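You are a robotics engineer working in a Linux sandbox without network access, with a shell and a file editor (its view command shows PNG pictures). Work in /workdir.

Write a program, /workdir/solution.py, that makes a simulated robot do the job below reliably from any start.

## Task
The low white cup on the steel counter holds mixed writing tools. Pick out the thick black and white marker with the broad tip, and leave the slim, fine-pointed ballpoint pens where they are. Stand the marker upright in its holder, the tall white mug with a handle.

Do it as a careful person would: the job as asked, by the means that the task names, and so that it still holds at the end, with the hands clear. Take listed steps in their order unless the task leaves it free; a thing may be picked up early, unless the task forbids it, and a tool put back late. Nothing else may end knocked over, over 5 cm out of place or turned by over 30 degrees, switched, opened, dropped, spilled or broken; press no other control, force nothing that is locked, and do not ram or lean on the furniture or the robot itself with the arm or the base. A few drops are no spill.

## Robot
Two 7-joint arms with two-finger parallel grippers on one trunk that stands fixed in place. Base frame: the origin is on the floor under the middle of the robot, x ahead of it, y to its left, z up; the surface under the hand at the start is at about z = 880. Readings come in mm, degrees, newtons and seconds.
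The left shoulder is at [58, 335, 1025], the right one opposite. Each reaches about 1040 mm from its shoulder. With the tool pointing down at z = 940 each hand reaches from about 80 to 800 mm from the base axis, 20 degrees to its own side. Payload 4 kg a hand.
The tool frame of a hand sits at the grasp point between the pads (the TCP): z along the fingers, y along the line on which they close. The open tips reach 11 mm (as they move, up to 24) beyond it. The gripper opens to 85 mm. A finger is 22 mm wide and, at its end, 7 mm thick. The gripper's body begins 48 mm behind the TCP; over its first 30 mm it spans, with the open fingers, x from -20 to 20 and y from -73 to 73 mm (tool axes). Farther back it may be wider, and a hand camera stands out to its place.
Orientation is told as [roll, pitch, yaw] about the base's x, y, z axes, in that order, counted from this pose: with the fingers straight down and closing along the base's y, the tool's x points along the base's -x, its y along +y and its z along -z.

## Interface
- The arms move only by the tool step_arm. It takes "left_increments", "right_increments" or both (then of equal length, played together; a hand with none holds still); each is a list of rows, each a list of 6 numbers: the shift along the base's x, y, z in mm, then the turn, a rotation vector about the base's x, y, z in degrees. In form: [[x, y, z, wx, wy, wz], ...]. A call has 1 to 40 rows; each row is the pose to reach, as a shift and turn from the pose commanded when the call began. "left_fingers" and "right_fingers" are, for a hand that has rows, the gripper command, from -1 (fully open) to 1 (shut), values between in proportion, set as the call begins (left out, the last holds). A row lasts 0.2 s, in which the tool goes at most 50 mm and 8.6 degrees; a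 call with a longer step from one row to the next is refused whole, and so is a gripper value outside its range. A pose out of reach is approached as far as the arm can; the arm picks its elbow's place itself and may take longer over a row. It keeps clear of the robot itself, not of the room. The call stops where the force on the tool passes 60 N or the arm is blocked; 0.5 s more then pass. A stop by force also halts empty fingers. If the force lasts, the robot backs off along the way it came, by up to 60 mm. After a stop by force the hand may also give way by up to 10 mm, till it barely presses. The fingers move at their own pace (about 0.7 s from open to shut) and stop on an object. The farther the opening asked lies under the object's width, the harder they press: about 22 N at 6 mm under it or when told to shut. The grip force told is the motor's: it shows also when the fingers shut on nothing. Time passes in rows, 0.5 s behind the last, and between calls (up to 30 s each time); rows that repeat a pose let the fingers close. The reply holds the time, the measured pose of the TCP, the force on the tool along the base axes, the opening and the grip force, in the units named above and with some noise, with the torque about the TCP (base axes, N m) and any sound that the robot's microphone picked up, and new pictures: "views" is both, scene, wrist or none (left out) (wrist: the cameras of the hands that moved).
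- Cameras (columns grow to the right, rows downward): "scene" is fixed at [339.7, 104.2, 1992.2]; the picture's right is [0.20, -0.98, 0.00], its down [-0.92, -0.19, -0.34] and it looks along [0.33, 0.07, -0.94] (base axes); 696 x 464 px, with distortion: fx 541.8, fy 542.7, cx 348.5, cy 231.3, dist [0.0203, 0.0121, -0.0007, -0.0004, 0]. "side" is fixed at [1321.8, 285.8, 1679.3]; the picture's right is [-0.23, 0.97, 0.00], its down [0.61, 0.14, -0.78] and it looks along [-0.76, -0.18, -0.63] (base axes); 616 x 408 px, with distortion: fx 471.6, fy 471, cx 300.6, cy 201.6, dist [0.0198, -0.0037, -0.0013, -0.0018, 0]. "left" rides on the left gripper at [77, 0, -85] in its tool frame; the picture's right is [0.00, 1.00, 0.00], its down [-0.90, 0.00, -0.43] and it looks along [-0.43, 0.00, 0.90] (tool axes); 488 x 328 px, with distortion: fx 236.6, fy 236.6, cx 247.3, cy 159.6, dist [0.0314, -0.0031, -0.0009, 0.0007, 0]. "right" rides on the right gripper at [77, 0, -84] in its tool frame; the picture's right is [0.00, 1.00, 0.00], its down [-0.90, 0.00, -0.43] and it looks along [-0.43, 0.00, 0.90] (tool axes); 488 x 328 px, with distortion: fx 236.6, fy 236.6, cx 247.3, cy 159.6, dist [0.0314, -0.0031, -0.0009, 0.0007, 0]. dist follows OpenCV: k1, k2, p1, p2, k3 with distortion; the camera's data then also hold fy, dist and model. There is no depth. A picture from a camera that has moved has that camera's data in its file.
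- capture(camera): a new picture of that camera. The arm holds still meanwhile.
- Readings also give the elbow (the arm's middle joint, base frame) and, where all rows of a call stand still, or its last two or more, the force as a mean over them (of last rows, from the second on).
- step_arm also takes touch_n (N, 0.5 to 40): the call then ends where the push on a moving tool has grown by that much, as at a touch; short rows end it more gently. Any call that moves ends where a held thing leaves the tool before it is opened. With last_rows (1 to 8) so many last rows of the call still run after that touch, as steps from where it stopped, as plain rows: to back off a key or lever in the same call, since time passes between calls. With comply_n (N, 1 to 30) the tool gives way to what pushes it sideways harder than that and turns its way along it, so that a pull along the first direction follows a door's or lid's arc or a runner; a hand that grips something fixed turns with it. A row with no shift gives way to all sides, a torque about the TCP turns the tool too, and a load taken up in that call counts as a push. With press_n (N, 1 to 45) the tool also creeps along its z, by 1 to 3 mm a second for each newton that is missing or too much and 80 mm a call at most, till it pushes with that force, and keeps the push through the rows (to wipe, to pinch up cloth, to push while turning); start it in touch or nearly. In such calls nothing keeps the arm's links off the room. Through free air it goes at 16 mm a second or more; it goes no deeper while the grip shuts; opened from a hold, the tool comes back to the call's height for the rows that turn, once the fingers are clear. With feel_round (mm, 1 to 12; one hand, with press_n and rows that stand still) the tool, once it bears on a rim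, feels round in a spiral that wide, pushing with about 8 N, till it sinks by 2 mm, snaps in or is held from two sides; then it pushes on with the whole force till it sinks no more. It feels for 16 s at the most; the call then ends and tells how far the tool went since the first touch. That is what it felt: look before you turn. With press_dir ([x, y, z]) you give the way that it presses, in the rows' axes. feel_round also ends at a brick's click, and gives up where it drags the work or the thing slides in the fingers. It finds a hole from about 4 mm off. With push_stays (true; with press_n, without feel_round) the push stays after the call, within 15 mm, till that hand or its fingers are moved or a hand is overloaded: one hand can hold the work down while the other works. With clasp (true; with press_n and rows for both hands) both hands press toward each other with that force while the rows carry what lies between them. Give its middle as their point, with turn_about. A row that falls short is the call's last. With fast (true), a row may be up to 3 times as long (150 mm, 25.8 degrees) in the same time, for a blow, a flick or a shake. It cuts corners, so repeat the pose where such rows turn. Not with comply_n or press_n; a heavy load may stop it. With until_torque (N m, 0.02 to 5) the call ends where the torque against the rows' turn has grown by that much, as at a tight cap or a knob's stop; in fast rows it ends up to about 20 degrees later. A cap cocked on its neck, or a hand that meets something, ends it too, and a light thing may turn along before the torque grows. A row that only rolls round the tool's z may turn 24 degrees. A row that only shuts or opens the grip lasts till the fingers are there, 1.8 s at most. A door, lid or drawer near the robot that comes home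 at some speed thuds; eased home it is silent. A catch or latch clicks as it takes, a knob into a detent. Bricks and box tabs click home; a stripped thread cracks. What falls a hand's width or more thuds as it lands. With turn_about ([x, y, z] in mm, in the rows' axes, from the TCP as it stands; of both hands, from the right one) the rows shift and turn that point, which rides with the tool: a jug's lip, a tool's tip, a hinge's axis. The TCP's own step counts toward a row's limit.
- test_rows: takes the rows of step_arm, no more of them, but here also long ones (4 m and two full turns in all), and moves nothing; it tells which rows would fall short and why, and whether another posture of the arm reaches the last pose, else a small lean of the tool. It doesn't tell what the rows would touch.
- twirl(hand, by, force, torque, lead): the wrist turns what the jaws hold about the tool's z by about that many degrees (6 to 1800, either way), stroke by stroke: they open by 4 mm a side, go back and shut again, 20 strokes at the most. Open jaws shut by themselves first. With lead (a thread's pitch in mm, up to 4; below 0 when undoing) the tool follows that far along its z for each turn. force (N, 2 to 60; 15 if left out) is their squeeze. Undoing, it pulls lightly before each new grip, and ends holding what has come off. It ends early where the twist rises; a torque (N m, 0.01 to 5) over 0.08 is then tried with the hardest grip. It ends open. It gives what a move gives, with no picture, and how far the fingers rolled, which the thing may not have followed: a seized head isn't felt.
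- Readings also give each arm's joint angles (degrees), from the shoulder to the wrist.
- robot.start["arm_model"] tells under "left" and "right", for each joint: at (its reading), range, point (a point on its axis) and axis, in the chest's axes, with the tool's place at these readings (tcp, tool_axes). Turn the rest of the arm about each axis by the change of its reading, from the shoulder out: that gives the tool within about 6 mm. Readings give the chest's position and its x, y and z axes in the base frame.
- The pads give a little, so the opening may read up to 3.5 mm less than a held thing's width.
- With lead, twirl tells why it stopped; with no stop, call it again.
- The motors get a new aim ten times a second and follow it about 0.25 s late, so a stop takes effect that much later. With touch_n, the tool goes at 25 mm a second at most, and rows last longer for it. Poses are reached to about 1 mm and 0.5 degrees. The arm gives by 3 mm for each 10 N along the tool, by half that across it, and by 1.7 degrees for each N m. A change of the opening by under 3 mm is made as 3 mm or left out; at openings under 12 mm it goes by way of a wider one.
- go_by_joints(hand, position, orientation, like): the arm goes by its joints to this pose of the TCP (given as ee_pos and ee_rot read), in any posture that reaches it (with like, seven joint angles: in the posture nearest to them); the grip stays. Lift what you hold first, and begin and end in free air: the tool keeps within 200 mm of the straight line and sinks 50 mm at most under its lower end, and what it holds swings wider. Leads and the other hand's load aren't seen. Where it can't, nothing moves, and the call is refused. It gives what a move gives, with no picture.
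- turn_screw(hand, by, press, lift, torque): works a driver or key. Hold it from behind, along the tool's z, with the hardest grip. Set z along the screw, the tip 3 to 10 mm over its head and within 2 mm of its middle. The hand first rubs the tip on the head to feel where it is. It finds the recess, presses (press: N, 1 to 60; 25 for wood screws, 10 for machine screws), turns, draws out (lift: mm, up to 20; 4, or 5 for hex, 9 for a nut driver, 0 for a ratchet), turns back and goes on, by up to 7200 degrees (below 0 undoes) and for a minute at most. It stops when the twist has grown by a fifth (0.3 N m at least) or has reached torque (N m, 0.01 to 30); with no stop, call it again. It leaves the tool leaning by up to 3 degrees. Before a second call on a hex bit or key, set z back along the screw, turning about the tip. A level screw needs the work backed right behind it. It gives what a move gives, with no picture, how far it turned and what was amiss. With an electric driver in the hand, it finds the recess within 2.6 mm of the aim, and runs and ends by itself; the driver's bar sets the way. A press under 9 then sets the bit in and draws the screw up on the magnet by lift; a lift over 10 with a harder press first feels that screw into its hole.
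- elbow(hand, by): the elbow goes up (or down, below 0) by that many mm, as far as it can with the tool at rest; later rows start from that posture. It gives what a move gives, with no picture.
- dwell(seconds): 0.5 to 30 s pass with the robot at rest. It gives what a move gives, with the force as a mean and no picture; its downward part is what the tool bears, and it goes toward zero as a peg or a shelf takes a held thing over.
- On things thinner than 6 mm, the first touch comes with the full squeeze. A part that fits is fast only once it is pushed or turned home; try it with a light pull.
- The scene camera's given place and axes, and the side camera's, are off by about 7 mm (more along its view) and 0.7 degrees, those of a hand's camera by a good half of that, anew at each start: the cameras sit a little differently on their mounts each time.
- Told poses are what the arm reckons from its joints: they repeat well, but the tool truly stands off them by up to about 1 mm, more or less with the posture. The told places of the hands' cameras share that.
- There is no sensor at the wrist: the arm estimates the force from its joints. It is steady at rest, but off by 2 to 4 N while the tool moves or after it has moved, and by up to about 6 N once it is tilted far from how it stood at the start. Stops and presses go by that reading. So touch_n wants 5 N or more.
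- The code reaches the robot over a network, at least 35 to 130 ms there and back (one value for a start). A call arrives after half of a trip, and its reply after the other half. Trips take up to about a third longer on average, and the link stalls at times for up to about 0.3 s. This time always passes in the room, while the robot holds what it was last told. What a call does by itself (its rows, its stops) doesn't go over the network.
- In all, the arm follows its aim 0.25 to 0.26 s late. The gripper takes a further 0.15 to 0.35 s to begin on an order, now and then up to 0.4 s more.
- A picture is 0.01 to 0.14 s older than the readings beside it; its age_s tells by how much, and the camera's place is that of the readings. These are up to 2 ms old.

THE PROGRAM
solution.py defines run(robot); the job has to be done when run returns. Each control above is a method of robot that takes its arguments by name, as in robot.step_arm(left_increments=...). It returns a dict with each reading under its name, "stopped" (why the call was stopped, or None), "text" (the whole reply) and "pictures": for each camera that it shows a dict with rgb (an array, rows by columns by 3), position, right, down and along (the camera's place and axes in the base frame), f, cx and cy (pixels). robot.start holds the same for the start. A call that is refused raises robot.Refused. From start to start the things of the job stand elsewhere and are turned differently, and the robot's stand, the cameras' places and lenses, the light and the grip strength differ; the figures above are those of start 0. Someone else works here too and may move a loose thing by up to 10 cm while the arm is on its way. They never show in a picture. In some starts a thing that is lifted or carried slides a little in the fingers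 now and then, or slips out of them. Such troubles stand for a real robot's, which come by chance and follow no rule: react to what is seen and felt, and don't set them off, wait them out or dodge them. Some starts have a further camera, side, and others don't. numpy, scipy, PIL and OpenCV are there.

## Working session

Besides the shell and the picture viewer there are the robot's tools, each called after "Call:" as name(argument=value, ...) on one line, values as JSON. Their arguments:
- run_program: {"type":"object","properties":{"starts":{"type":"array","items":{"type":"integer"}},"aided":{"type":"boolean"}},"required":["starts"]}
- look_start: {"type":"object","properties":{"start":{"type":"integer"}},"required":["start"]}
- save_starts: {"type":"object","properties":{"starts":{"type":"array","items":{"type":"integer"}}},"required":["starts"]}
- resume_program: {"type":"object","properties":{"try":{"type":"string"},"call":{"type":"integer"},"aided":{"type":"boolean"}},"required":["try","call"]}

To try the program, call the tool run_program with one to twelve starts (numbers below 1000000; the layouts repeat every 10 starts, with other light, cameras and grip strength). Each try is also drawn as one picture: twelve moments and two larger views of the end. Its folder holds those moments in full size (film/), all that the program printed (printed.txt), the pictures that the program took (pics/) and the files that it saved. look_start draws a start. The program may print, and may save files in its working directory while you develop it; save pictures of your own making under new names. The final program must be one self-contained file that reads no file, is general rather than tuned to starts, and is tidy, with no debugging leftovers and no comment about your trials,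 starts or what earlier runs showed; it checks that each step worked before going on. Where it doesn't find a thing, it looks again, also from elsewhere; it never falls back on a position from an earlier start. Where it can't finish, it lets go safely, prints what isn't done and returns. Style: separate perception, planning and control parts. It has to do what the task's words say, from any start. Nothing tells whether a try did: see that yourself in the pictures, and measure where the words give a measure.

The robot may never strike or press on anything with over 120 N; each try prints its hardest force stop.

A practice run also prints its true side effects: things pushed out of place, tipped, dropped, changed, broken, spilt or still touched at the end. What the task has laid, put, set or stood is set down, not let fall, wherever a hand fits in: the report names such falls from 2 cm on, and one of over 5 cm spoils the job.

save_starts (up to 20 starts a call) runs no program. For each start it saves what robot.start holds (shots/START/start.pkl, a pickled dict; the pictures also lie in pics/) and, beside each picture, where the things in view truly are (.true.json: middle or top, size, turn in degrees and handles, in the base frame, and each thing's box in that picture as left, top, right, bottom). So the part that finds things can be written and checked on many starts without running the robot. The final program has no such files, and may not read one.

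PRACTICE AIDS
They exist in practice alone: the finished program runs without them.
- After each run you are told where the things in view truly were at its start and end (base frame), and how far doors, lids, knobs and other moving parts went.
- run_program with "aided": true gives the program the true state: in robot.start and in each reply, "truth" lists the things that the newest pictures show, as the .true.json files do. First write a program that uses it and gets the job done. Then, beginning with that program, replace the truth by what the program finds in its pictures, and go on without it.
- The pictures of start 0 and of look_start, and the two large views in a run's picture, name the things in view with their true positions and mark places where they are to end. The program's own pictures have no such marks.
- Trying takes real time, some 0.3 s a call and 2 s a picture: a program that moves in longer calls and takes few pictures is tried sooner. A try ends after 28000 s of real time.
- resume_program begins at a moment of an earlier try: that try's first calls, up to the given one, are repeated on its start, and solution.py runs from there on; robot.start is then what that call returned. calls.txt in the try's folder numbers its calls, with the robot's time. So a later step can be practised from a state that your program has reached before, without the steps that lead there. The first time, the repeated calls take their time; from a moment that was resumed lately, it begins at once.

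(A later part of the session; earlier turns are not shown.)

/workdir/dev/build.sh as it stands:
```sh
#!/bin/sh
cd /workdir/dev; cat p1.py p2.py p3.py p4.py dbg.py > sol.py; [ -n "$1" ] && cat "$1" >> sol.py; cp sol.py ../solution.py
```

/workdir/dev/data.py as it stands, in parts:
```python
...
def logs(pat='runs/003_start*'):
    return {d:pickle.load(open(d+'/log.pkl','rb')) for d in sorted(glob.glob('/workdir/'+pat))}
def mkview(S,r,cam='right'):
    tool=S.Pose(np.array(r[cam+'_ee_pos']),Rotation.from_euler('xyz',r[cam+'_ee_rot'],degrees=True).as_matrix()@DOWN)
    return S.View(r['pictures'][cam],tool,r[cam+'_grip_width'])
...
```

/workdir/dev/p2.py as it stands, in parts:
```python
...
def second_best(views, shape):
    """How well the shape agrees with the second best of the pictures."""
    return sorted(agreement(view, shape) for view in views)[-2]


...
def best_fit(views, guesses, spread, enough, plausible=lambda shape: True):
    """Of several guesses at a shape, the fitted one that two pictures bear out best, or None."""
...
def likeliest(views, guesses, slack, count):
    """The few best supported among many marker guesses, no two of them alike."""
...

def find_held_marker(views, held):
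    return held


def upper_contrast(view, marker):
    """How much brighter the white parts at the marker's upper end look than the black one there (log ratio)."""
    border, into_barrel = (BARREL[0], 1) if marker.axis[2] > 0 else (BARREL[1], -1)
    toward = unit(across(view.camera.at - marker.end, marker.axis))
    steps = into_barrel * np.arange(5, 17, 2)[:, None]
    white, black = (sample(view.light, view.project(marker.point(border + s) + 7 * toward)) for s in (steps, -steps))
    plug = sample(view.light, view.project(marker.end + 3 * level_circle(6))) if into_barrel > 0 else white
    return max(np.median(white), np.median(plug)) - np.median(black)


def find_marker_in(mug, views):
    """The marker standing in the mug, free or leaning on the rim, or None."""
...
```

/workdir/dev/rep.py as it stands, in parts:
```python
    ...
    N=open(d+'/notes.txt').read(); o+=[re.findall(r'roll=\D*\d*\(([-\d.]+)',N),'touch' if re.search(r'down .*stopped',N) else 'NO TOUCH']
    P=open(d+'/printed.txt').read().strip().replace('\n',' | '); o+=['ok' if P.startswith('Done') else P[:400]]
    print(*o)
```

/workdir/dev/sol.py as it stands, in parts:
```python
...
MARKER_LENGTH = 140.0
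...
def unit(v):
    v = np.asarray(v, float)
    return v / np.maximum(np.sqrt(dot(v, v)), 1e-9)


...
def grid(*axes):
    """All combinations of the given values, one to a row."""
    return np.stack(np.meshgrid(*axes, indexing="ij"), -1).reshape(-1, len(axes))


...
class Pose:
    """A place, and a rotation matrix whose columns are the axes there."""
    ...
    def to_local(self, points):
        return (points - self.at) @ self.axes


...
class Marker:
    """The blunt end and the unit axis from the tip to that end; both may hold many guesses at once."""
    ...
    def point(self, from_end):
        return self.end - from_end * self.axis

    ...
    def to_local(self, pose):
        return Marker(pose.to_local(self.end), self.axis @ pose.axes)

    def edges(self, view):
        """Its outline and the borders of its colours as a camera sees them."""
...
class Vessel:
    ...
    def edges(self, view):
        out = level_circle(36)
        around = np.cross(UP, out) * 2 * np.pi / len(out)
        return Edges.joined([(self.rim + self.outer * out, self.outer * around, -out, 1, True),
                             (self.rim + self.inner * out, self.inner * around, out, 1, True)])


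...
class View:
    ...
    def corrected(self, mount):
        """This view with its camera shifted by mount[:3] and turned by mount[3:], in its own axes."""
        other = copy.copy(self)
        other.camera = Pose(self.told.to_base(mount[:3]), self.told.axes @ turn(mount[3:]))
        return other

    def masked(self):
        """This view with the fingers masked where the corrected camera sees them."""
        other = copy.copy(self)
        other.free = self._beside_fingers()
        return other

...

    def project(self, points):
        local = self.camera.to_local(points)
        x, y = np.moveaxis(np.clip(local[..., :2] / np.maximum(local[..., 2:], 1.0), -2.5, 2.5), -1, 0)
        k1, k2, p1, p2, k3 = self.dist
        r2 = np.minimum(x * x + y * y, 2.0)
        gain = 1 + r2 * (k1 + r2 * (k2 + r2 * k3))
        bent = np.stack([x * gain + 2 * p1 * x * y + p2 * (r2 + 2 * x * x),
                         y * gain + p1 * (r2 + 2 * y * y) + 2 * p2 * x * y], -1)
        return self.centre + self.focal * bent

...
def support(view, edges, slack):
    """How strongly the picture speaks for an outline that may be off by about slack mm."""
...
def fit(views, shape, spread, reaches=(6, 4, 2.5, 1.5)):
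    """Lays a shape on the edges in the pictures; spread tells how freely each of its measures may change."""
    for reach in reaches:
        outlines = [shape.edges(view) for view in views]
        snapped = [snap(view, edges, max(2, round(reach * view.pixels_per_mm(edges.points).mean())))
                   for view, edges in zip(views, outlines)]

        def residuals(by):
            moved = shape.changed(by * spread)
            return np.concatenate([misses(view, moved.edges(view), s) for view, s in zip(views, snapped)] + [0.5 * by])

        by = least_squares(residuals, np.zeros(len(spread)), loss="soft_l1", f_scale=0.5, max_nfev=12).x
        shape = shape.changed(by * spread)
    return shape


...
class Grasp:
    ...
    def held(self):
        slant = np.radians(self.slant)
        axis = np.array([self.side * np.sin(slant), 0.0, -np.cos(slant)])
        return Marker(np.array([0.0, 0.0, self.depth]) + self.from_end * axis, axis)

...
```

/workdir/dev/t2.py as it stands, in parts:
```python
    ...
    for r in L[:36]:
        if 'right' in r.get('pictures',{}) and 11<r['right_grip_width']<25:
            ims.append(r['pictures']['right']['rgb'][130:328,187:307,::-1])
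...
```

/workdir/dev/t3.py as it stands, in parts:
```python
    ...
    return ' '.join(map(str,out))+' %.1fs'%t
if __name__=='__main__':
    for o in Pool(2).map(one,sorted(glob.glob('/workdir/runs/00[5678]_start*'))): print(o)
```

Call:
run_program(starts=[301,302,303,304,305,306,307], aided=true)

```text
start 301: the program ran to its end; ended at 173 s after 89 calls; force stops 0; side effects: marker black is still touched; picture: runs/010_start301/film.png
truly, at the start (base frame, mm): board marker middle [797.0, 184.0, 938.0], turned -103.0 degrees; mug top [700.0, -205.0, 886.0], turned 179.0 degrees; calculator times key middle [611.0, 78.0, 899.0], slid to -0.0 (shut 0.0, open 2.0); calculator nine key middle [606.0, 54.0, 899.0], slid to -0.0 (shut 0.0, open 2.0); ballpoint pen middle [579.0, 289.0, 885.0], turned -32.0 degrees; calculator eight key middle [601.0, 31.0, 899.0], slid to -0.0 (shut 0.0, open 2.0); calculator minus key middle [634.0, 73.0, 899.0], slid to -0.0 (shut 0.0, open 2.0); dish cloth middle [489.0, -250.0, 898.0], its own corners [[386.0, -205.0, 881.0], [458.0, -249.0, 881.0], [529.0, -241.0, 881.0], [501.0, -160.0, 881.0]], 27% lying open; calculator seven key middle [596.0, 7.0, 899.0], slid to -0.0 (shut 0.0, open 2.0); calculator six key middle [629.0, 49.0, 899.0], slid to -0.0 (shut 0.0, open 2.0); calculator middle [615.0, 40.0, 890.0], turned 78.0 degrees; calculator five key middle [624.0, 26.0, 899.0], slid to -0.0 (shut 0.0, open 2.0); calculator plus key middle [657.0, 68.0, 899.0], slid to -0.0 (shut 0.0, open 2.0); calculator four key middle [619.0, 2.0, 899.0], slid to -0.0 (shut 0.0, open 2.0); calculator three key middle [652.0, 44.0, 899.0], slid to -0.0 (shut 0.0, open 2.0); calculator two key middle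 [647.0, 21.0, 899.0], slid to -0.0 (shut 0.0, open 2.0)
truly, at the end (base frame, mm): board marker middle [720.0, -55.0, 1096.0], turned -79.0 degrees; mug top [700.0, -205.0, 886.0], turned 179.0 degrees; mug middle [681.0, -205.0, 936.0], turned 179.0 degrees; calculator clear key middle [665.0, -8.0, 899.0], slid to -0.0 (shut 0.0, open 2.0); calculator zero key middle [670.0, 16.0, 899.0], slid to -0.0 (shut 0.0, open 2.0); calculator one key middle [642.0, -3.0, 899.0], slid to -0.0 (shut 0.0, open 2.0); calculator two key middle [647.0, 21.0, 899.0], slid to -0.0 (shut 0.0, open 2.0); calculator divide key middle [675.0, 39.0, 899.0], slid to -0.0 (shut 0.0, open 2.0); calculator four key middle [619.0, 2.0, 899.0], slid to -0.0 (shut 0.0, open 2.0); ballpoint pen middle [515.0, 503.0, 885.0], turned 2.0 degrees; calculator three key middle [652.0, 44.0, 899.0], slid to -0.0 (shut 0.0, open 2.0); calculator five key middle [624.0, 26.0, 899.0], slid to -0.0 (shut 0.0, open 2.0); calculator equals key middle [680.0, 63.0, 899.0], slid to -0.0 (shut 0.0, open 2.0); calculator seven key middle [596.0, 7.0, 899.0], slid to -0.0 (shut 0.0, open 2.0); calculator six key middle [629.0, 49.0, 899.0], slid to -0.0 (shut 0.0, open 2.0); calculator plus key middle [657.0, 68.0, 899.0], slid to -0.0 (shut 0.0, open 2.0)
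truly, parts that move: calculator times key slides from 0 (shut) to 2 (open) mm: -0 at the start, -0 to -0 on the way, -0 at the end; calculator nine key slides from 0 (shut) to 2 (open) mm: -0 at the start, -0 to -0 on the way, -0 at the end; calculator eight key slides from 0 (shut) to 2 (open) mm: -0 at the start, -0 to -0 on the way, -0 at the end; calculator minus key slides from 0 (shut) to 2 (open) mm: -0 at the start, -0 to -0 on the way, -0 at the end; calculator seven key slides from 0 (shut) to 2 (open) mm: -0 at the start, -0 to -0 on the way, -0 at the end; calculator six key slides from 0 (shut) to 2 (open) mm: -0 at the start, -0 to -0 on the way, -0 at the end; calculator five key slides from 0 (shut) to 2 (open) mm: -0 at the start, -0 to -0 on the way, -0 at the end; calculator plus key slides from 0 (shut) to 2 (open) mm: -0 at the start, -0 to -0 on the way, -0 at the end
FAULT 62 24 0
Setback: the mug isn't seen round the marker.
Setback: the mug isn't seen round the marker.
Setback: the mug isn't seen round the marker.
Setback: the mug isn't seen round the marker.
Setback: the mug isn't seen round the marker.
Not done: the marker isn't seen standing in the mug (the tries are used up).
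Nor could the marker be put back (the right hand didn't get to its place (out of reach)).

start 302: the program ran to its end; ended at 99 s after 46 calls; force stops 0; side effects: none; picture: runs/010_start302/film.png
truly, at the start (base frame, mm): board marker middle [797.0, 134.0, 938.0], turned -103.0 degrees; mug top [704.0, -212.0, 886.0], turned -144.0 degrees; dish cloth middle [489.0, -300.0, 898.0], its own corners [[386.0, -255.0, 881.0], [458.0, -299.0, 881.0], [529.0, -291.0, 881.0], [501.0, -210.0, 881.0]], 27% lying open; calculator seven key middle [596.0, -43.0, 899.0], slid to -0.0 (shut 0.0, open 2.0); calculator four key middle [619.0, -48.0, 899.0], slid to -0.0 (shut 0.0, open 2.0); calculator eight key middle [601.0, -19.0, 899.0], slid to -0.0 (shut 0.0, open 2.0); mug middle [689.0, -223.0, 936.0], turned -144.0 degrees; calculator one key middle [642.0, -53.0, 899.0], slid to -0.0 (shut 0.0, open 2.0); calculator five key middle [624.0, -24.0, 899.0], slid to -0.0 (shut 0.0, open 2.0); calculator nine key middle [606.0, 4.0, 899.0], slid to -0.0 (shut 0.0, open 2.0); calculator middle [615.0, -10.0, 890.0], turned 78.0 degrees; calculator two key middle [647.0, -29.0, 899.0], slid to -0.0 (shut 0.0, open 2.0); calculator clear key middle [665.0, -58.0, 899.0], slid to -0.0 (shut 0.0, open 2.0); calculator six key middle [629.0, -1.0, 899.0], slid to -0.0 (shut 0.0, open 2.0); calculator times key middle [611.0, 28.0, 899.0], slid to -0.0 (shut 0.0, open 2.0); calculator zero key middle [670.0, -34.0, 899.0], slid to -0.0 (shut 0.0, open 2.0)
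truly, at the end (base frame, mm): board marker middle [720.0, -209.0, 953.0], turned 11.0 degrees; mug top [704.0, -212.0, 886.0], turned -144.0 degrees; mug middle [689.0, -223.0, 936.0], turned -144.0 degrees; dish cloth middle [489.0, -300.0, 898.0], its own corners [[386.0, -255.0, 881.0], [458.0, -299.0, 881.0], [529.0, -291.0, 881.0], [501.0, -210.0, 881.0]], 27% lying open; calculator clear key middle [665.0, -58.0, 899.0], slid to -0.0 (shut 0.0, open 2.0); calculator one key middle [642.0, -53.0, 899.0], slid to -0.0 (shut 0.0, open 2.0); calculator four key middle [619.0, -48.0, 899.0], slid to -0.0 (shut 0.0, open 2.0); tissue box middle [385.0, 568.0, 924.0], turned -86.0 degrees; calculator seven key middle [596.0, -43.0, 899.0], slid to -0.0 (shut 0.0, open 2.0); calculator zero key middle [670.0, -34.0, 899.0], slid to -0.0 (shut 0.0, open 2.0); calculator two key middle [647.0, -29.0, 899.0], slid to -0.0 (shut 0.0, open 2.0); calculator five key middle [624.0, -24.0, 899.0], slid to -0.0 (shut 0.0, open 2.0); calculator eight key middle [601.0, -19.0, 899.0], slid to -0.0 (shut 0.0, open 2.0); calculator divide key middle [675.0, -11.0, 899.0], slid to -0.0 (shut 0.0, open 2.0); calculator three key middle [652.0, -6.0, 899.0], slid to -0.0 (shut 0.0, open 2.0); calculator six key middle [629.0, -1.0, 899.0], slid to -0.0 (shut 0.0, open 2.0)
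truly, parts that move: calculator seven key slides from 0 (shut) to 2 (open) mm: -0 at the start, -0 to -0 on the way, -0 at the end; calculator four key slides from 0 (shut) to 2 (open) mm: -0 at the start, -0 to -0 on the way, -0 at the end; calculator eight key slides from 0 (shut) to 2 (open) mm: -0 at the start, -0 to -0 on the way, -0 at the end; calculator one key slides from 0 (shut) to 2 (open) mm: -0 at the start, -0 to -0 on the way, -0 at the end; calculator five key slides from 0 (shut) to 2 (open) mm: -0 at the start, -0 to -0 on the way, -0 at the end; calculator nine key slides from 0 (shut) to 2 (open) mm: -0 at the start, -0 to -0 on the way, -0 at the end; calculator two key slides from 0 (shut) to 2 (open) mm: -0 at the start, -0 to -0 on the way, -0 at the end; calculator clear key slides from 0 (shut) to 2 (open) mm: -0 at the start, -0 to -0 on the way, -0 at the end
FAULT 52 24 0
Done: the marker stands in the mug.

start 303: the program ran to its end; ended at 93 s after 43 calls; force stops 0; side effects: none; picture: runs/010_start303/film.png
truly, at the start (base frame, mm): board marker middle [847.0, 84.0, 938.0], turned -103.0 degrees; mug top [745.0, -259.0, 886.0], turned -10.0 degrees; ballpoint pen middle [629.0, 189.0, 885.0], turned -32.0 degrees; calculator times key middle [661.0, -22.0, 899.0], slid to -0.0 (shut 0.0, open 2.0); calculator nine key middle [656.0, -46.0, 899.0], slid to -0.0 (shut 0.0, open 2.0); calculator eight key middle [651.0, -69.0, 899.0], slid to -0.0 (shut 0.0, open 2.0); dish cloth middle [539.0, -350.0, 898.0], its own corners [[436.0, -305.0, 881.0], [508.0, -349.0, 881.0], [579.0, -341.0, 881.0], [551.0, -260.0, 881.0]], 27% lying open; calculator seven key middle [646.0, -93.0, 899.0], slid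 to -0.0 (shut 0.0, open 2.0); calculator minus key middle [684.0, -27.0, 899.0], slid to -0.0 (shut 0.0, open 2.0); calculator middle [665.0, -60.0, 890.0], turned 78.0 degrees; calculator six key middle [679.0, -51.0, 899.0], slid to -0.0 (shut 0.0, open 2.0); calculator five key middle [674.0, -74.0, 899.0], slid to -0.0 (shut 0.0, open 2.0); calculator four key middle [669.0, -98.0, 899.0], slid to -0.0 (shut 0.0, open 2.0); calculator plus key middle [707.0, -32.0, 899.0], slid to -0.0 (shut 0.0, open 2.0)
truly, at the end (base frame, mm): board marker middle [761.0, -254.0, 953.0], turned 11.0 degrees; mug top [745.0, -259.0, 886.0], turned -10.0 degrees; mug middle [763.0, -262.0, 936.0], turned -10.0 degrees; dish cloth middle [539.0, -350.0, 898.0], its own corners [[436.0, -305.0, 881.0], [508.0, -349.0, 881.0], [579.0, -341.0, 881.0], [551.0, -260.0, 881.0]], 27% lying open; tissue box middle [435.0, 518.0, 924.0], turned -86.0 degrees; calculator one key middle [692.0, -103.0, 899.0], slid to -0.0 (shut 0.0, open 2.0); calculator clear key middle [715.0, -108.0, 899.0], slid to -0.0 (shut 0.0, open 2.0); calculator four key middle [669.0, -98.0, 899.0], slid to -0.0 (shut 0.0, open 2.0); calculator seven key middle [646.0, -93.0, 899.0], slid to -0.0 (shut 0.0, open 2.0); calculator two key middle [697.0, -79.0, 899.0], slid to -0.0 (shut 0.0, open 2.0); calculator zero key middle [720.0, -84.0, 899.0], slid to -0.0 (shut 0.0, open 2.0); calculator five key middle [674.0, -74.0, 899.0], slid to -0.0 (shut 0.0, open 2.0); calculator eight key middle [651.0, -69.0, 899.0], slid to -0.0 (shut 0.0, open 2.0); ballpoint pen middle [565.0, 403.0, 885.0], turned 2.0 degrees; calculator three key middle [702.0, -56.0, 899.0], slid to -0.0 (shut 0.0, open 2.0); calculator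 divide key middle [725.0, -61.0, 899.0], slid to -0.0 (shut 0.0, open 2.0)
truly, parts that move: calculator times key slides from 0 (shut) to 2 (open) mm: -0 at the start, -0 to -0 on the way, -0 at the end; calculator nine key slides from 0 (shut) to 2 (open) mm: -0 at the start, -0 to -0 on the way, -0 at the end; calculator eight key slides from 0 (shut) to 2 (open) mm: -0 at the start, -0 to -0 on the way, -0 at the end; calculator seven key slides from 0 (shut) to 2 (open) mm: -0 at the start, -0 to -0 on the way, -0 at the end; calculator minus key slides from 0 (shut) to 2 (open) mm: -0 at the start, -0 to -0 on the way, -0 at the end; calculator six key slides from 0 (shut) to 2 (open) mm: -0 at the start, -0 to -0 on the way, -0 at the end; calculator five key slides from 0 (shut) to 2 (open) mm: -0 at the start, -0 to -0 on the way, -0 at the end; calculator four key slides from 0 (shut) to 2 (open) mm: -0 at the start, -0 to -0 on the way, -0 at the end
FAULT 40 24 9
Done: the marker stands in the mug.

start 304: the program ran to its end; ended at 100 s after 46 calls; force stops 0; side effects: none; picture: runs/010_start304/film.png
truly, at the start (base frame, mm): board marker middle [797.0, 134.0, 938.0], turned -103.0 degrees; mug top [674.0, -248.0, 886.0], turned 96.0 degrees; calculator times key middle [611.0, 28.0, 899.0], slid to -0.0 (shut 0.0, open 2.0); calculator nine key middle [606.0, 4.0, 899.0], slid to -0.0 (shut 0.0, open 2.0); ballpoint pen middle [579.0, 239.0, 885.0], turned -32.0 degrees; calculator eight key middle [601.0, -19.0, 899.0], slid to -0.0 (shut 0.0, open 2.0); calculator seven key middle [596.0, -43.0, 899.0], slid to -0.0 (shut 0.0, open 2.0); calculator middle [615.0, -10.0, 890.0], turned 78.0 degrees; calculator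 minus key middle [634.0, 23.0, 899.0], slid to -0.0 (shut 0.0, open 2.0); dish cloth middle [489.0, -300.0, 898.0], its own corners [[386.0, -255.0, 881.0], [458.0, -299.0, 881.0], [529.0, -291.0, 881.0], [501.0, -210.0, 881.0]], 27% lying open; calculator six key middle [629.0, -1.0, 899.0], slid to -0.0 (shut 0.0, open 2.0); calculator five key middle [624.0, -24.0, 899.0], slid to -0.0 (shut 0.0, open 2.0); calculator four key middle [619.0, -48.0, 899.0], slid to -0.0 (shut 0.0, open 2.0); calculator plus key middle [657.0, 18.0, 899.0], slid to -0.0 (shut 0.0, open 2.0); calculator three key middle [652.0, -6.0, 899.0], slid to -0.0 (shut 0.0, open 2.0); calculator two key middle [647.0, -29.0, 899.0], slid to -0.0 (shut 0.0, open 2.0)
truly, at the end (base frame, mm): board marker middle [689.0, -241.0, 953.0], turned 25.0 degrees; mug top [674.0, -248.0, 886.0], turned 97.0 degrees; mug middle [672.0, -230.0, 936.0], turned 97.0 degrees; dish cloth middle [489.0, -300.0, 898.0], its own corners [[386.0, -255.0, 881.0], [458.0, -299.0, 881.0], [529.0, -291.0, 881.0], [501.0, -210.0, 881.0]], 27% lying open; tissue box middle [385.0, 568.0, 924.0], turned -86.0 degrees; ballpoint pen middle [515.0, 453.0, 885.0], turned 2.0 degrees; dish cloth middle [403.0, -478.0, 897.0], its own corners [[413.0, -377.0, 891.0], [433.0, -494.0, 881.0], [363.0, -589.0, 881.0], [343.0, -377.0, 881.0]], 34% lying open; calculator one key middle [642.0, -53.0, 899.0], slid to -0.0 (shut 0.0, open 2.0); calculator four key middle [619.0, -48.0, 899.0], slid to -0.0 (shut 0.0, open 2.0); calculator clear key middle [665.0, -58.0, 899.0], slid to -0.0 (shut 0.0, open 2.0); calculator seven key middle [596.0, -43.0, 899.0], slid to -0.0 (shut 0.0, open 2.0); order book cover middle [555.0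, 565.0, 889.0], turned to -0.0 degrees (shut 0.0, open 170.0); order book middle [555.0, 565.0, 884.0], turned -85.0 degrees; calculator two key middle [647.0, -29.0, 899.0], slid to -0.0 (shut 0.0, open 2.0); calculator five key middle [624.0, -24.0, 899.0], slid to -0.0 (shut 0.0, open 2.0); calculator zero key middle [670.0, -34.0, 899.0], slid to -0.0 (shut 0.0, open 2.0)
truly, parts that move: calculator times key slides from 0 (shut) to 2 (open) mm: -0 at the start, -0 to -0 on the way, -0 at the end; calculator nine key slides from 0 (shut) to 2 (open) mm: -0 at the start, -0 to -0 on the way, -0 at the end; calculator eight key slides from 0 (shut) to 2 (open) mm: -0 at the start, -0 to -0 on the way, -0 at the end; calculator seven key slides from 0 (shut) to 2 (open) mm: -0 at the start, -0 to -0 on the way, -0 at the end; calculator minus key slides from 0 (shut) to 2 (open) mm: -0 at the start, -0 to -0 on the way, -0 at the end; calculator six key slides from 0 (shut) to 2 (open) mm: -0 at the start, -0 to -0 on the way, -0 at the end; calculator five key slides from 0 (shut) to 2 (open) mm: -0 at the start, -0 to -0 on the way, -0 at the end; calculator four key slides from 0 (shut) to 2 (open) mm: -0 at the start, -0 to -0 on the way, -0 at the end
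FAULT 28 24 0
Done: the marker stands in the mug.

start 305: the program ran to its end; ended at 95 s after 46 calls; force stops 0; side effects: none; picture: runs/010_start305/film.png
truly, at the start (base frame, mm): board marker middle [797.0, 184.0, 938.0], turned -103.0 degrees; mug top [715.0, -268.0, 886.0], turned -165.0 degrees; dish cloth middle [489.0, -250.0, 898.0], its own corners [[386.0, -205.0, 881.0], [458.0, -249.0, 881.0], [529.0, -241.0, 881.0], [501.0, -160.0, 881.0]], 27% lying open; calculator times key middle [611.0, 78.0, 899.0], slid to -0.0 (shut 0.0, open 2.0); calculator nine key middle [606.0, 54.0, 899.0], slid to -0.0 (shut 0.0, open 2.0); calculator eight key middle [601.0, 31.0, 899.0], slid to -0.0 (shut 0.0, open 2.0); calculator seven key middle [596.0, 7.0, 899.0], slid to -0.0 (shut 0.0, open 2.0); calculator middle [615.0, 40.0, 890.0], turned 78.0 degrees; ballpoint pen middle [579.0, 289.0, 885.0], turned -32.0 degrees; calculator minus key middle [634.0, 73.0, 899.0], slid to -0.0 (shut 0.0, open 2.0); calculator six key middle [629.0, 49.0, 899.0], slid to -0.0 (shut 0.0, open 2.0); calculator five key middle [624.0, 26.0, 899.0], slid to -0.0 (shut 0.0, open 2.0); calculator four key middle [619.0, 2.0, 899.0], slid to -0.0 (shut 0.0, open 2.0); dish cloth middle [403.0, -428.0, 897.0], its own corners [[413.0, -327.0, 891.0], [433.0, -444.0, 881.0], [363.0, -539.0, 881.0], [343.0, -327.0, 881.0]], 34% lying open; calculator plus key middle [657.0, 68.0, 899.0], slid to -0.0 (shut 0.0, open 2.0); calculator three key middle [652.0, 44.0, 899.0], slid to -0.0 (shut 0.0, open 2.0)
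truly, at the end (base frame, mm): board marker middle [731.0, -264.0, 953.0], turned 10.0 degrees; mug top [715.0, -268.0, 886.0], turned -165.0 degrees; mug middle [697.0, -273.0, 936.0], turned -165.0 degrees; dish cloth middle [489.0, -250.0, 898.0], its own corners [[386.0, -205.0, 881.0], [458.0, -249.0, 881.0], [529.0, -241.0, 881.0], [501.0, -160.0, 881.0]], 27% lying open; tissue box middle [385.0, 618.0, 924.0], turned -86.0 degrees; dish cloth middle [403.0, -428.0, 897.0], its own corners [[413.0, -327.0, 891.0], [433.0, -444.0, 881.0], [363.0, -539.0, 881.0], [343.0, -327.0, 881.0]], 34% lying open; ballpoint pen middle [515.0, 503.0, 885.0], turned 2.0 degrees; order book cover middle [555.0, 615.0, 889.0], turned to -0.0 degrees (shut 0.0, open 170.0); calculator clear key middle [665.0, -8.0, 899.0], slid to -0.0 (shut 0.0, open 2.0); ballpoint pen middle [579.0, 289.0, 885.0], turned -32.0 degrees; calculator one key middle [642.0, -3.0, 899.0], slid to -0.0 (shut 0.0, open 2.0); order book middle [555.0, 615.0, 884.0], turned -85.0 degrees; calculator four key middle [619.0, 2.0, 899.0], slid to -0.0 (shut 0.0, open 2.0); mobile phone middle [635.0, 390.0, 886.0], turned 18.0 degrees; calculator seven key middle [596.0, 7.0, 899.0], slid to -0.0 (shut 0.0, open 2.0); tissue box middle [395.0, 755.0, 924.0], turned -87.0 degrees
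truly, parts that move: calculator times key slides from 0 (shut) to 2 (open) mm: -0 at the start, -0 to -0 on the way, -0 at the end; calculator nine key slides from 0 (shut) to 2 (open) mm: -0 at the start, -0 to -0 on the way, -0 at the end; calculator eight key slides from 0 (shut) to 2 (open) mm: -0 at the start, -0 to -0 on the way, -0 at the end; calculator seven key slides from 0 (shut) to 2 (open) mm: -0 at the start, -0 to -0 on the way, -0 at the end; calculator minus key slides from 0 (shut) to 2 (open) mm: -0 at the start, -0 to -0 on the way, -0 at the end; calculator six key slides from 0 (shut) to 2 (open) mm: -0 at the start, -0 to -0 on the way, -0 at the end; calculator five key slides from 0 (shut) to 2 (open) mm: -0 at the start, -0 to -0 on the way, -0 at the end; calculator four key slides from 0 (shut) to 2 (open) mm: -0 at the start, -0 to -0 on the way, -0 at the end
FAULT 55 14 8
Done: the marker stands in the mug.

start 306: the program ran to its end; ended at 98 s after 46 calls; force stops 0; side effects: none; picture: runs/010_start306/film.png
truly, at the start (base frame, mm): board marker middle [797.0, 184.0, 938.0], turned -103.0 degrees; mug top [731.0, -96.0, 886.0], turned -13.0 degrees; dish cloth middle [489.0, -250.0, 898.0], its own corners [[386.0, -205.0, 881.0], [458.0, -249.0, 881.0], [529.0, -241.0, 881.0], [501.0, -160.0, 881.0]], 27% lying open; calculator times key middle [611.0, 78.0, 899.0], slid to -0.0 (shut 0.0, open 2.0); calculator seven key middle [596.0, 7.0, 899.0], slid to -0.0 (shut 0.0, open 2.0); calculator nine key middle [606.0, 54.0, 899.0], slid to -0.0 (shut 0.0, open 2.0); calculator eight key middle [601.0, 31.0, 899.0], slid to -0.0 (shut 0.0, open 2.0); calculator four key middle [619.0, 2.0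, 899.0], slid to -0.0 (shut 0.0, open 2.0); calculator middle [615.0, 40.0, 890.0], turned 78.0 degrees; calculator minus key middle [634.0, 73.0, 899.0], slid to -0.0 (shut 0.0, open 2.0); calculator six key middle [629.0, 49.0, 899.0], slid to -0.0 (shut 0.0, open 2.0); calculator five key middle [624.0, 26.0, 899.0], slid to -0.0 (shut 0.0, open 2.0); ballpoint pen middle [579.0, 289.0, 885.0], turned -32.0 degrees; calculator one key middle [642.0, -3.0, 899.0], slid to -0.0 (shut 0.0, open 2.0); calculator plus key middle [657.0, 68.0, 899.0], slid to -0.0 (shut 0.0, open 2.0); calculator three key middle [652.0, 44.0, 899.0], slid to -0.0 (shut 0.0, open 2.0)
truly, at the end (base frame, mm): board marker middle [748.0, -98.0, 953.0], turned -1.0 degrees; mug top [731.0, -96.0, 886.0], turned -13.0 degrees; mug middle [749.0, -100.0, 936.0], turned -13.0 degrees; calculator clear key middle [665.0, -8.0, 899.0], slid to -0.0 (shut 0.0, open 2.0); calculator one key middle [642.0, -3.0, 899.0], slid to -0.0 (shut 0.0, open 2.0); calculator four key middle [619.0, 2.0, 899.0], slid to -0.0 (shut 0.0, open 2.0); dish cloth middle [489.0, -250.0, 898.0], its own corners [[386.0, -205.0, 881.0], [458.0, -249.0, 881.0], [529.0, -241.0, 881.0], [501.0, -160.0, 881.0]], 27% lying open; calculator seven key middle [596.0, 7.0, 899.0], slid to -0.0 (shut 0.0, open 2.0); calculator zero key middle [670.0, 16.0, 899.0], slid to -0.0 (shut 0.0, open 2.0); calculator two key middle [647.0, 21.0, 899.0], slid to -0.0 (shut 0.0, open 2.0); calculator five key middle [624.0, 26.0, 899.0], slid to -0.0 (shut 0.0, open 2.0); calculator eight key middle [601.0, 31.0, 899.0], slid to -0.0 (shut 0.0, open 2.0); calculator divide key middle [675.0, 39.0, 899.0], slid to -0.0 (shut 0.0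, open 2.0); calculator three key middle [652.0, 44.0, 899.0], slid to -0.0 (shut 0.0, open 2.0); calculator six key middle [629.0, 49.0, 899.0], slid to -0.0 (shut 0.0, open 2.0); calculator middle [615.0, 40.0, 890.0], turned 78.0 degrees
truly, parts that move: calculator times key slides from 0 (shut) to 2 (open) mm: -0 at the start, -0 to -0 on the way, -0 at the end; calculator seven key slides from 0 (shut) to 2 (open) mm: -0 at the start, -0 to -0 on the way, -0 at the end; calculator nine key slides from 0 (shut) to 2 (open) mm: -0 at the start, -0 to -0 on the way, -0 at the end; calculator eight key slides from 0 (shut) to 2 (open) mm: -0 at the start, -0 to -0 on the way, -0 at the end; calculator four key slides from 0 (shut) to 2 (open) mm: -0 at the start, -0 to -0 on the way, -0 at the end; calculator minus key slides from 0 (shut) to 2 (open) mm: -0 at the start, -0 to -0 on the way, -0 at the end; calculator six key slides from 0 (shut) to 2 (open) mm: -0 at the start, -0 to -0 on the way, -0 at the end; calculator five key slides from 0 (shut) to 2 (open) mm: -0 at the start, -0 to -0 on the way, -0 at the end
FAULT 40 12 0
Done: the marker stands in the mug.

start 307: the program ran to its end; ended at 265 s after 183 calls; force stops 0; side effects: marker black is still touched; picture: runs/010_start307/film.png
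truly, at the start (base frame, mm): board marker middle [797.0, 134.0, 938.0], turned -103.0 degrees; mug top [746.0, -360.0, 886.0], turned -132.0 degrees; dish cloth middle [489.0, -300.0, 898.0], its own corners [[386.0, -255.0, 881.0], [458.0, -299.0, 881.0], [529.0, -291.0, 881.0], [501.0, -210.0, 881.0]], 27% lying open; dish cloth middle [403.0, -478.0, 897.0], its own corners [[413.0, -377.0, 891.0], [433.0, -494.0, 881.0], [363.0, -589.0, 881.0], [343.0, -377.0, 881.0]], 34% lying open; ballpoint pen middle [579.0, 239.0, 885.0], turned -32.0 degrees; calculator times key middle [611.0, 28.0, 899.0], slid to -0.0 (shut 0.0, open 2.0); calculator nine key middle [606.0, 4.0, 899.0], slid to -0.0 (shut 0.0, open 2.0); calculator eight key middle [601.0, -19.0, 899.0], slid to -0.0 (shut 0.0, open 2.0); calculator seven key middle [596.0, -43.0, 899.0], slid to -0.0 (shut 0.0, open 2.0); calculator minus key middle [634.0, 23.0, 899.0], slid to -0.0 (shut 0.0, open 2.0); calculator middle [615.0, -10.0, 890.0], turned 78.0 degrees; calculator six key middle [629.0, -1.0, 899.0], slid to -0.0 (shut 0.0, open 2.0); calculator five key middle [624.0, -24.0, 899.0], slid to -0.0 (shut 0.0, open 2.0); calculator four key middle [619.0, -48.0, 899.0], slid to -0.0 (shut 0.0, open 2.0); calculator plus key middle [657.0, 18.0, 899.0], slid to -0.0 (shut 0.0, open 2.0); calculator three key middle [652.0, -6.0, 899.0], slid to -0.0 (shut 0.0, open 2.0)
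truly, at the end (base frame, mm): board marker middle [601.0, -99.0, 1119.0], turned -37.0 degrees; mug top [746.0, -360.0, 886.0], turned -132.0 degrees; calculator one key middle [642.0, -53.0, 899.0], slid to -0.0 (shut 0.0, open 2.0); calculator four key middle [619.0, -48.0, 899.0], slid to -0.0 (shut 0.0, open 2.0); calculator clear key middle [665.0, -58.0, 899.0], slid to -0.0 (shut 0.0, open 2.0); calculator seven key middle [596.0, -43.0, 899.0], slid to -0.0 (shut 0.0, open 2.0); calculator two key middle [647.0, -29.0, 899.0], slid to -0.0 (shut 0.0, open 2.0); calculator five key middle [624.0, -24.0, 899.0], slid to -0.0 (shut 0.0, open 2.0); calculator zero key middle [670.0, -34.0, 899.0], slid to -0.0 (shut 0.0, open 2.0); calculator eight key middle [601.0, -19.0, 899.0], slid to -0.0 (shut 0.0, open 2.0); tissue box middle [385.0, 568.0, 924.0], turned -86.0 degrees; calculator three key middle [652.0, -6.0, 899.0], slid to -0.0 (shut 0.0, open 2.0); calculator six key middle [629.0, -1.0, 899.0], slid to -0.0 (shut 0.0, open 2.0); calculator divide key middle [675.0, -11.0, 899.0], slid to -0.0 (shut 0.0, open 2.0); calculator nine key middle [606.0, 4.0, 899.0], slid to -0.0 (shut 0.0, open 2.0); calculator middle [615.0, -10.0, 890.0], turned 78.0 degrees
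truly, parts that move: calculator times key slides from 0 (shut) to 2 (open) mm: -0 at the start, -0 to -0 on the way, -0 at the end; calculator nine key slides from 0 (shut) to 2 (open) mm: -0 at the start, -0 to -0 on the way, -0 at the end; calculator eight key slides from 0 (shut) to 2 (open) mm: -0 at the start, -0 to -0 on the way, -0 at the end; calculator seven key slides from 0 (shut) to 2 (open) mm: -0 at the start, -0 to -0 on the way, -0 at the end; calculator minus key slides from 0 (shut) to 2 (open) mm: -0 at the start, -0 to -0 on the way, -0 at the end; calculator six key slides from 0 (shut) to 2 (open) mm: -0 at the start, -0 to -0 on the way, -0 at the end; calculator five key slides from 0 (shut) to 2 (open) mm: -0 at the start, -0 to -0 on the way, -0 at the end; calculator four key slides from 0 (shut) to 2 (open) mm: -0 at the start, -0 to -0 on the way, -0 at the end
FAULT 75 20 0
Setback: the mug isn't seen round the marker.
Setback: the mug isn't where it was seen.
Setback: the mug isn't where it was seen.
Setback: the mug isn't where it was seen.
Setback: the mug isn't where it was seen.
Not done: the marker isn't seen standing in the mug (the tries are used up).
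Nor could the marker be put back (the right hand didn't get to its place (out of reach)).
```

```bash
cd /workdir/dev
cat > t4.py <<'E'
from data import *
import sol as S
rows=[]
for d,L in {**logs('runs/009_start*'),**logs('runs/010_start*')}.items():
    ims=[r['pictures']['right']['rgb'][40:328,167:327,::-1] for r in L if 'right' in r.get('pictures',{}) and 11<r['right_grip_width']<25][:2]
    print(d[-12:],open(d+'/printed.txt').read().replace('\n','|')[:100],len(ims))
    while len(ims)<2: ims.append(np.zeros((288,160,3),np.uint8))
    rows.append(np.hstack(ims))
cv2.imwrite('o.png',np.vstack([np.hstack(rows[i:i+4]) for i in range(0,8,4)]))
E
python t4.py
```

```text
009_start300 FAULT 20 24 0|Done: the marker stands in the mug.| 2
010_start301 FAULT 62 24 0|Setback: the mug isn't seen round the marker.|Setback: the mug isn't seen round the ma 2
010_start302 FAULT 52 24 0|Done: the marker stands in the mug.| 2
010_start303 FAULT 40 24 9|Done: the marker stands in the mug.| 2
010_start304 FAULT 28 24 0|Done: the marker stands in the mug.| 2
010_start305 FAULT 55 14 8|Done: the marker stands in the mug.| 2
010_start306 FAULT 40 12 0|Done: the marker stands in the mug.| 2
010_start307 FAULT 75 20 0|Setback: the mug isn't seen round the marker.|Setback: the mug isn't where it was seen 2
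```

View /workdir/dev/o.png

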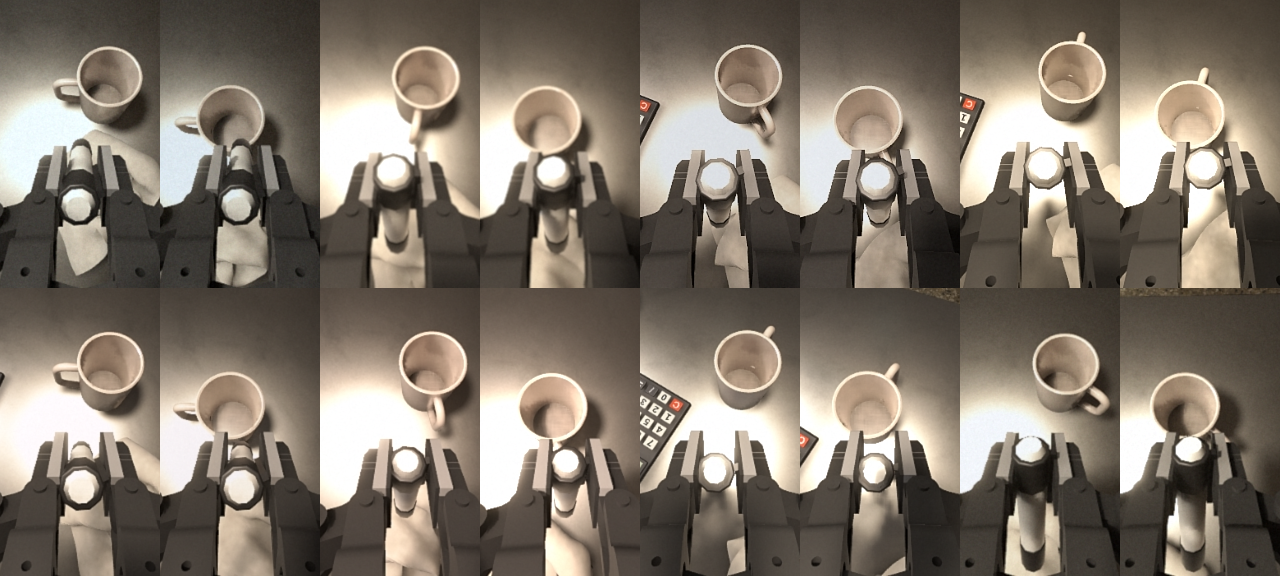

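```bash
cd /workdir/dev && cut -c1-170 ../runs/010_start301/notes.txt | sed -n '1p;4,14p;$p'; echo; cut -c1-230 ../runs/010_start307/notes.txt | sed -n '1p;4,18p;$p'; cat > t5.py <<'E'
from data import *
import sol as S
ims=[]
for d,k in (('301',3),('307',5)):
    L=pickle.load(open(f'/workdir/runs/010_start{d}/log.pkl','rb'))
    R=[r for r in L if 'right' in r.get('pictures',{}) and 11<r['right_grip_width']<25][2:2+k]
    ims+=[r['pictures']['right']['rgb'][:,84:404,::-1] for r in R]
    for r in L[-6:]: print(d,r['call'],r['right_ee_pos'],r['right_ee_rot'],r['right_joint angles'],r['stopped'])
cv2.imwrite('o.png',np.vstack([np.hstack(ims[:4]),np.hstack(ims[4:8])]))
E
python t5.py
```

```text
test_rows: right hand would fall short: row 3, 4 (row 3: joint 4 at its end (1 is at the shoulder); short by 12.0 mm and 0.0 degrees; another posture of the arm reaches t
[20] refined Marker([799.4 183.8 937. ], yaw -103.9 el 27.4) [ 1.43 -3.05 -1.53  0.01  0.06  0.25] [0.84 0.93 0.65 0.77]
[26] true_held [ 21.19   0.   -11.27] [ 0.88  0.   -0.47]
[30] held [ 15.43   0.   -18.39] [ 0.64  0.   -0.77]
[30] mug Vessel([ 700.5 -204.7  991.8])
[33] in Vessel([ 701.3 -216.4  991.8]) 0.15 None
[39] held [ 21.19   0.   -11.27] [ 0.88  0.   -0.47]
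[39] mug Vessel([ 700.2 -204.5  991.1])
[42] in Vessel([ 701.6 -222.4  991.1]) 0.10 None
[48] held [ 21.19   0.   -11.27] [ 0.88  0.   -0.47]
[48] mug Vessel([ 700.  -204.4  991.3])
[51] in Vessel([ 698.8 -210.1  991.3]) 0.10 None
[71] in Vessel([ 698.4 -209.8  991.9]) 0.10 None

test_rows: right hand would fall short: row 2, 3, 4, 5 (row 2: joint 4 at its end (1 is at the shoulder); short by 66.0 mm and 0.0 degrees; another posture of the arm reaches the last pose)
[13] grasp Grasp(slant=75, roll=np.float64(52.5), side=1, depth=0, from_end=20) Marker([800.1 132.9 937.7], yaw -104.4 el 28.0) Vessel([801.  159.4 937.6])
[16] refined Marker([799.4 132.4 936.8], yaw -104.0 el 27.7) [ 1.48  0.35 -2.79  0.21  0.73 -0.32] [0.93 0.96 0.84]
[20] refined Marker([798.8 132.7 937.5], yaw -103.9 el 27.3) [ 1.65  0.15 -2.75  0.11  0.62 -0.39] [0.91 0.96 0.86 0.74]
[26] true_held [19.32  0.   -5.18] [ 0.97  0.   -0.26]
[30] held [ 15.43   0.   -18.39] [ 0.64  0.   -0.77]
[30] mug Vessel([ 744.7 -360.4  991.1])
[33] in Vessel([ 744.8 -360.4  991.1]) 0.00 None
[39] held [19.32  0.   -5.18] [ 0.97  0.   -0.26]
[39] mug None
[47] held [19.32  0.   -5.18] [ 0.97  0.   -0.26]
[47] mug None
[55] held [19.32  0.   -5.18] [ 0.97  0.   -0.26]
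[55] mug None
[64] held [19.32  0.   -5.18] [ 0.97  0.   -0.26]
[64] mug None
[130] mug None
301 step_arm [699.0, -205.6, 1150.5] [-0.4, 61.7, -169.0] [16.1, 13.0, 6.8, 102.9, 134.0, -3.5, -134.7] None
301 step_arm [699.0, -205.8, 1150.0] [-0.4, 61.7, -169.1] [16.0, 13.1, 6.7, 102.9, 134.0, -3.4, -134.7] None
301 step_arm [723.4, -82.5, 1138.0] [-37.3, 47.3, 138.0] [72.6, 60.5, 106.4, 87.7, 91.5, -54.8, -176.1] None
301 step_arm [723.0, -81.7, 1137.9] [-38.0, 47.4, 138.0] [72.8, 60.2, 106.1, 88.4, 90.5, -54.3, -174.7] None
301 step_arm [723.4, -80.2, 1137.6] [-38.0, 47.4, 138.0] [72.9, 60.3, 106.1, 88.2, 90.7, -54.3, -175.1] None
301 step_arm [722.3, -75.7, 1136.1] [-38.9, 47.1, 137.3] [74.3, 56.0, 100.2, 88.6, 94.8, -47.9, -175.4] None
307 step_arm [569.7, -190.0, 1180.1] [-0.2, 40.3, -179.9] [-107.8, -52.4, -54.7, 90.3, 107.9, -85.2, -143.6] None
307 step_arm [569.7, -189.9, 1180.0] [-0.1, 40.3, -179.8] [-107.8, -52.4, -54.7, 90.3, 107.9, -85.2, -143.6] None
307 step_arm [623.5, -120.7, 1162.8] [-18.4, 41.1, 150.4] [-113.1, -66.5, -49.2, 84.0, 93.6, -90.1, -175.4] None
307 step_arm [623.3, -121.4, 1162.6] [-18.3, 41.2, 150.5] [-114.3, -67.9, -47.1, 84.1, 91.7, -92.4, -175.2] None
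307 step_arm [623.4, -119.8, 1161.3] [-18.3, 41.2, 150.5] [-113.4, -67.2, -48.5, 84.1, 92.8, -90.8, -175.4] None
307 step_arm [623.7, -118.1, 1160.5] [-18.3, 41.2, 150.5] [-113.3, -67.4, -48.5, 84.1, 92.8, -90.8, -175.6] None
```

View /workdir/dev/o.png

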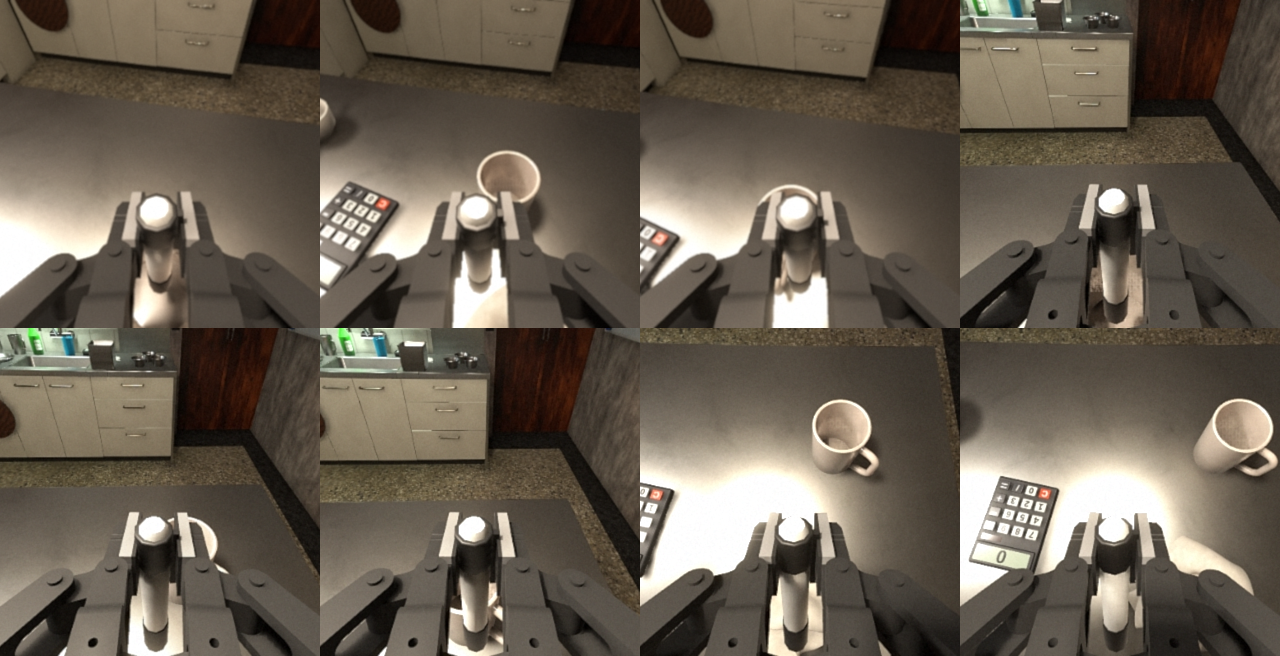

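```bash
cd /workdir/dev && python - <<'E'
s=open('p1.py').read()
s=s.replace('''    def project(self, points):
        local =''','''    def from_tool(self):
        """This view with its camera told in the tool frame, and a margin round the fingers masked too."""
        other = copy.copy(self)
        other.camera = Pose(self.tool.to_local(self.camera.at), self.tool.axes.T @ self.camera.axes)
        other.free = cv2.erode(self.free, np.ones((3, 3)))
        return other

    def project(self, points):
        local =''')
open('p1.py','w').write(s)
s=open('p2.py').read()
a=s.index('def find_held_marker'); b=s.index('def upper_contrast')
s=s[:a]+'''def find_held_marker(views, held):
    """Where the marker now lies between the pads, given where it lay before (both in the tool frame)."""
    views = [view.from_tool() for view in views]
    closing = np.array([0.0, 1.0, 0.0])
    swing, down, aside = grid(np.arange(-40, 41, 2.5), np.arange(-6, 19, 3), np.arange(-12, 12.1, 1)).T[..., None]
    axis = np.cos(np.radians(swing)) * held.axis + np.sin(np.radians(swing)) * np.cross(closing, held.axis)
    from_end = held.end @ held.axis
    guesses = Marker(held.point(from_end) + (from_end - down) * axis + aside * np.cross(closing, axis), axis)
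    found = best_fit(views, likeliest(views, guesses, 1.0, 4), np.array([2.0, 1.0, 2.0, 2.0, 2.0]), 0.5)
    if found is None or np.linalg.norm(found.point(MARKER_LENGTH) - held.point(MARKER_LENGTH)) < 8:
        return held
    return Marker(found.end * (1 - closing), unit(found.axis * (1 - closing)))


'''+s[b:]
open('p2.py','w').write(s)
E
./build.sh; cat > t6.py <<'E'
from data import *
import sol as S, time, re
from multiprocessing import Pool
def desc(m): return 'slant %.1f end %s'%(np.degrees(np.arctan2(m.axis[0],-m.axis[2])),m.end.round(1))
def one(d):
    L=pickle.load(open(d+'/log.pkl','rb')); N=open(d+'/notes.txt').read()
    mm=re.findall(r'refined .*?\) \[(.*?)\]',N)
    if not mm: return d+' -'
    m=np.array(mm[-1].split(),float)
    f=re.search(r'FAULT (\d+) (\d+) (\d+)',open(d+'/printed.txt').read()); sl,fe,de=map(float,f.groups()) if f else (40,24,0)
    e=[i for i,r in enumerate(L) if r.get('tag')=='mug']
    if not e: return d+' -'
    V=[mkview(S,r).corrected(m).masked() for r in L[:e[0]+1] if 'right' in r.get('pictures',{})][-2:]
    def H(sl,fe,de):
        a=np.array([np.sin(np.radians(sl)),0,-np.cos(np.radians(sl))]); return S.Marker(np.array([0,0,de])+fe*a,a)
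    true=H(sl,fe,de); h=H(40,24,0); t=time.time(); k=S.find_held_marker(V,h); t=time.time()-t
    T=[v.from_tool() for v in V]
    return f"{d[-12:]} true {desc(true)} -> {'same' if k is h else desc(k)} tip err {(k.point(140)-true.point(140)).round(0)} agr {S.second_best(T,k):.2f} sup {sum(S.support(v,k.edges(v),1.) for v in T):.0f}/{sum(S.support(v,h.edges(v),1.) for v in T):.0f} {t:.1f}s"
if __name__=='__main__':
    for o in Pool(2).map(one,sorted(glob.glob('/workdir/runs/00[6789]_start*')+glob.glob('/workdir/runs/010_start*'))):
        if 'same' not in o or 'true slant 40.0 end [ 15.4   0.  -18.4]' not in o: print(o)
        else: print(o[:12],o[-30:])
E
OMP_NUM_THREADS=1 python t6.py
```

```text
multiprocessing.pool.RemoteTraceback: 
"""
Traceback (most recent call last):
  File "/workdir/dev/t6.py", line 13, in one
    V=[mkview(S,r).corrected(m).masked() for r in L[:e[0]+1] if 'right' in r.get('pictures',{})][-2:]
       ~~~~~~~~~~~~~~~~~~~~~^^^
  File "/workdir/dev/sol.py", line 217, in corrected
    other.camera = Pose(self.told.to_base(mount[:3]), self.told.axes @ turn(mount[3:]))
                                                                       ~~~~^^^^^^^^^^^
  File "/workdir/dev/sol.py", line 58, in turn
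    return Rotation.from_rotvec(degrees, degrees=True).as_matrix()
           ~~~~~~~~~~~~~~~~~~~~^^^^^^^^^^^^^^^^^^^^^^^
  File "scipy/spatial/transform/_rotation.pyx", line 1280, in scipy.spatial.transform._rotation.Rotation.from_rotvec
ValueError: Expected `rot_vec` to have shape (3,) or (N, 3), got (1,)
"""

The above exception was the direct cause of the following exception:

Traceback (most recent call last):
  File "/workdir/dev/t6.py", line 20, in <module>
    for o in Pool(2).map(one,sorted(glob.glob('/workdir/runs/00[6789]_start*')+glob.glob('/workdir/runs/010_start*'))):
             ~~~~~~~~~~~^^^^^^^^^^^^^^^^^^^^^^^^^^^^^^^^^^^^^^^^^^^^^^^^^^^^^^^^^^^^^^^^^^^^^^^^^^^^^^^^^^^^^^^^^^^^^^
ValueError: Expected `rot_vec` to have shape (3,) or (N, 3), got (1,)
```

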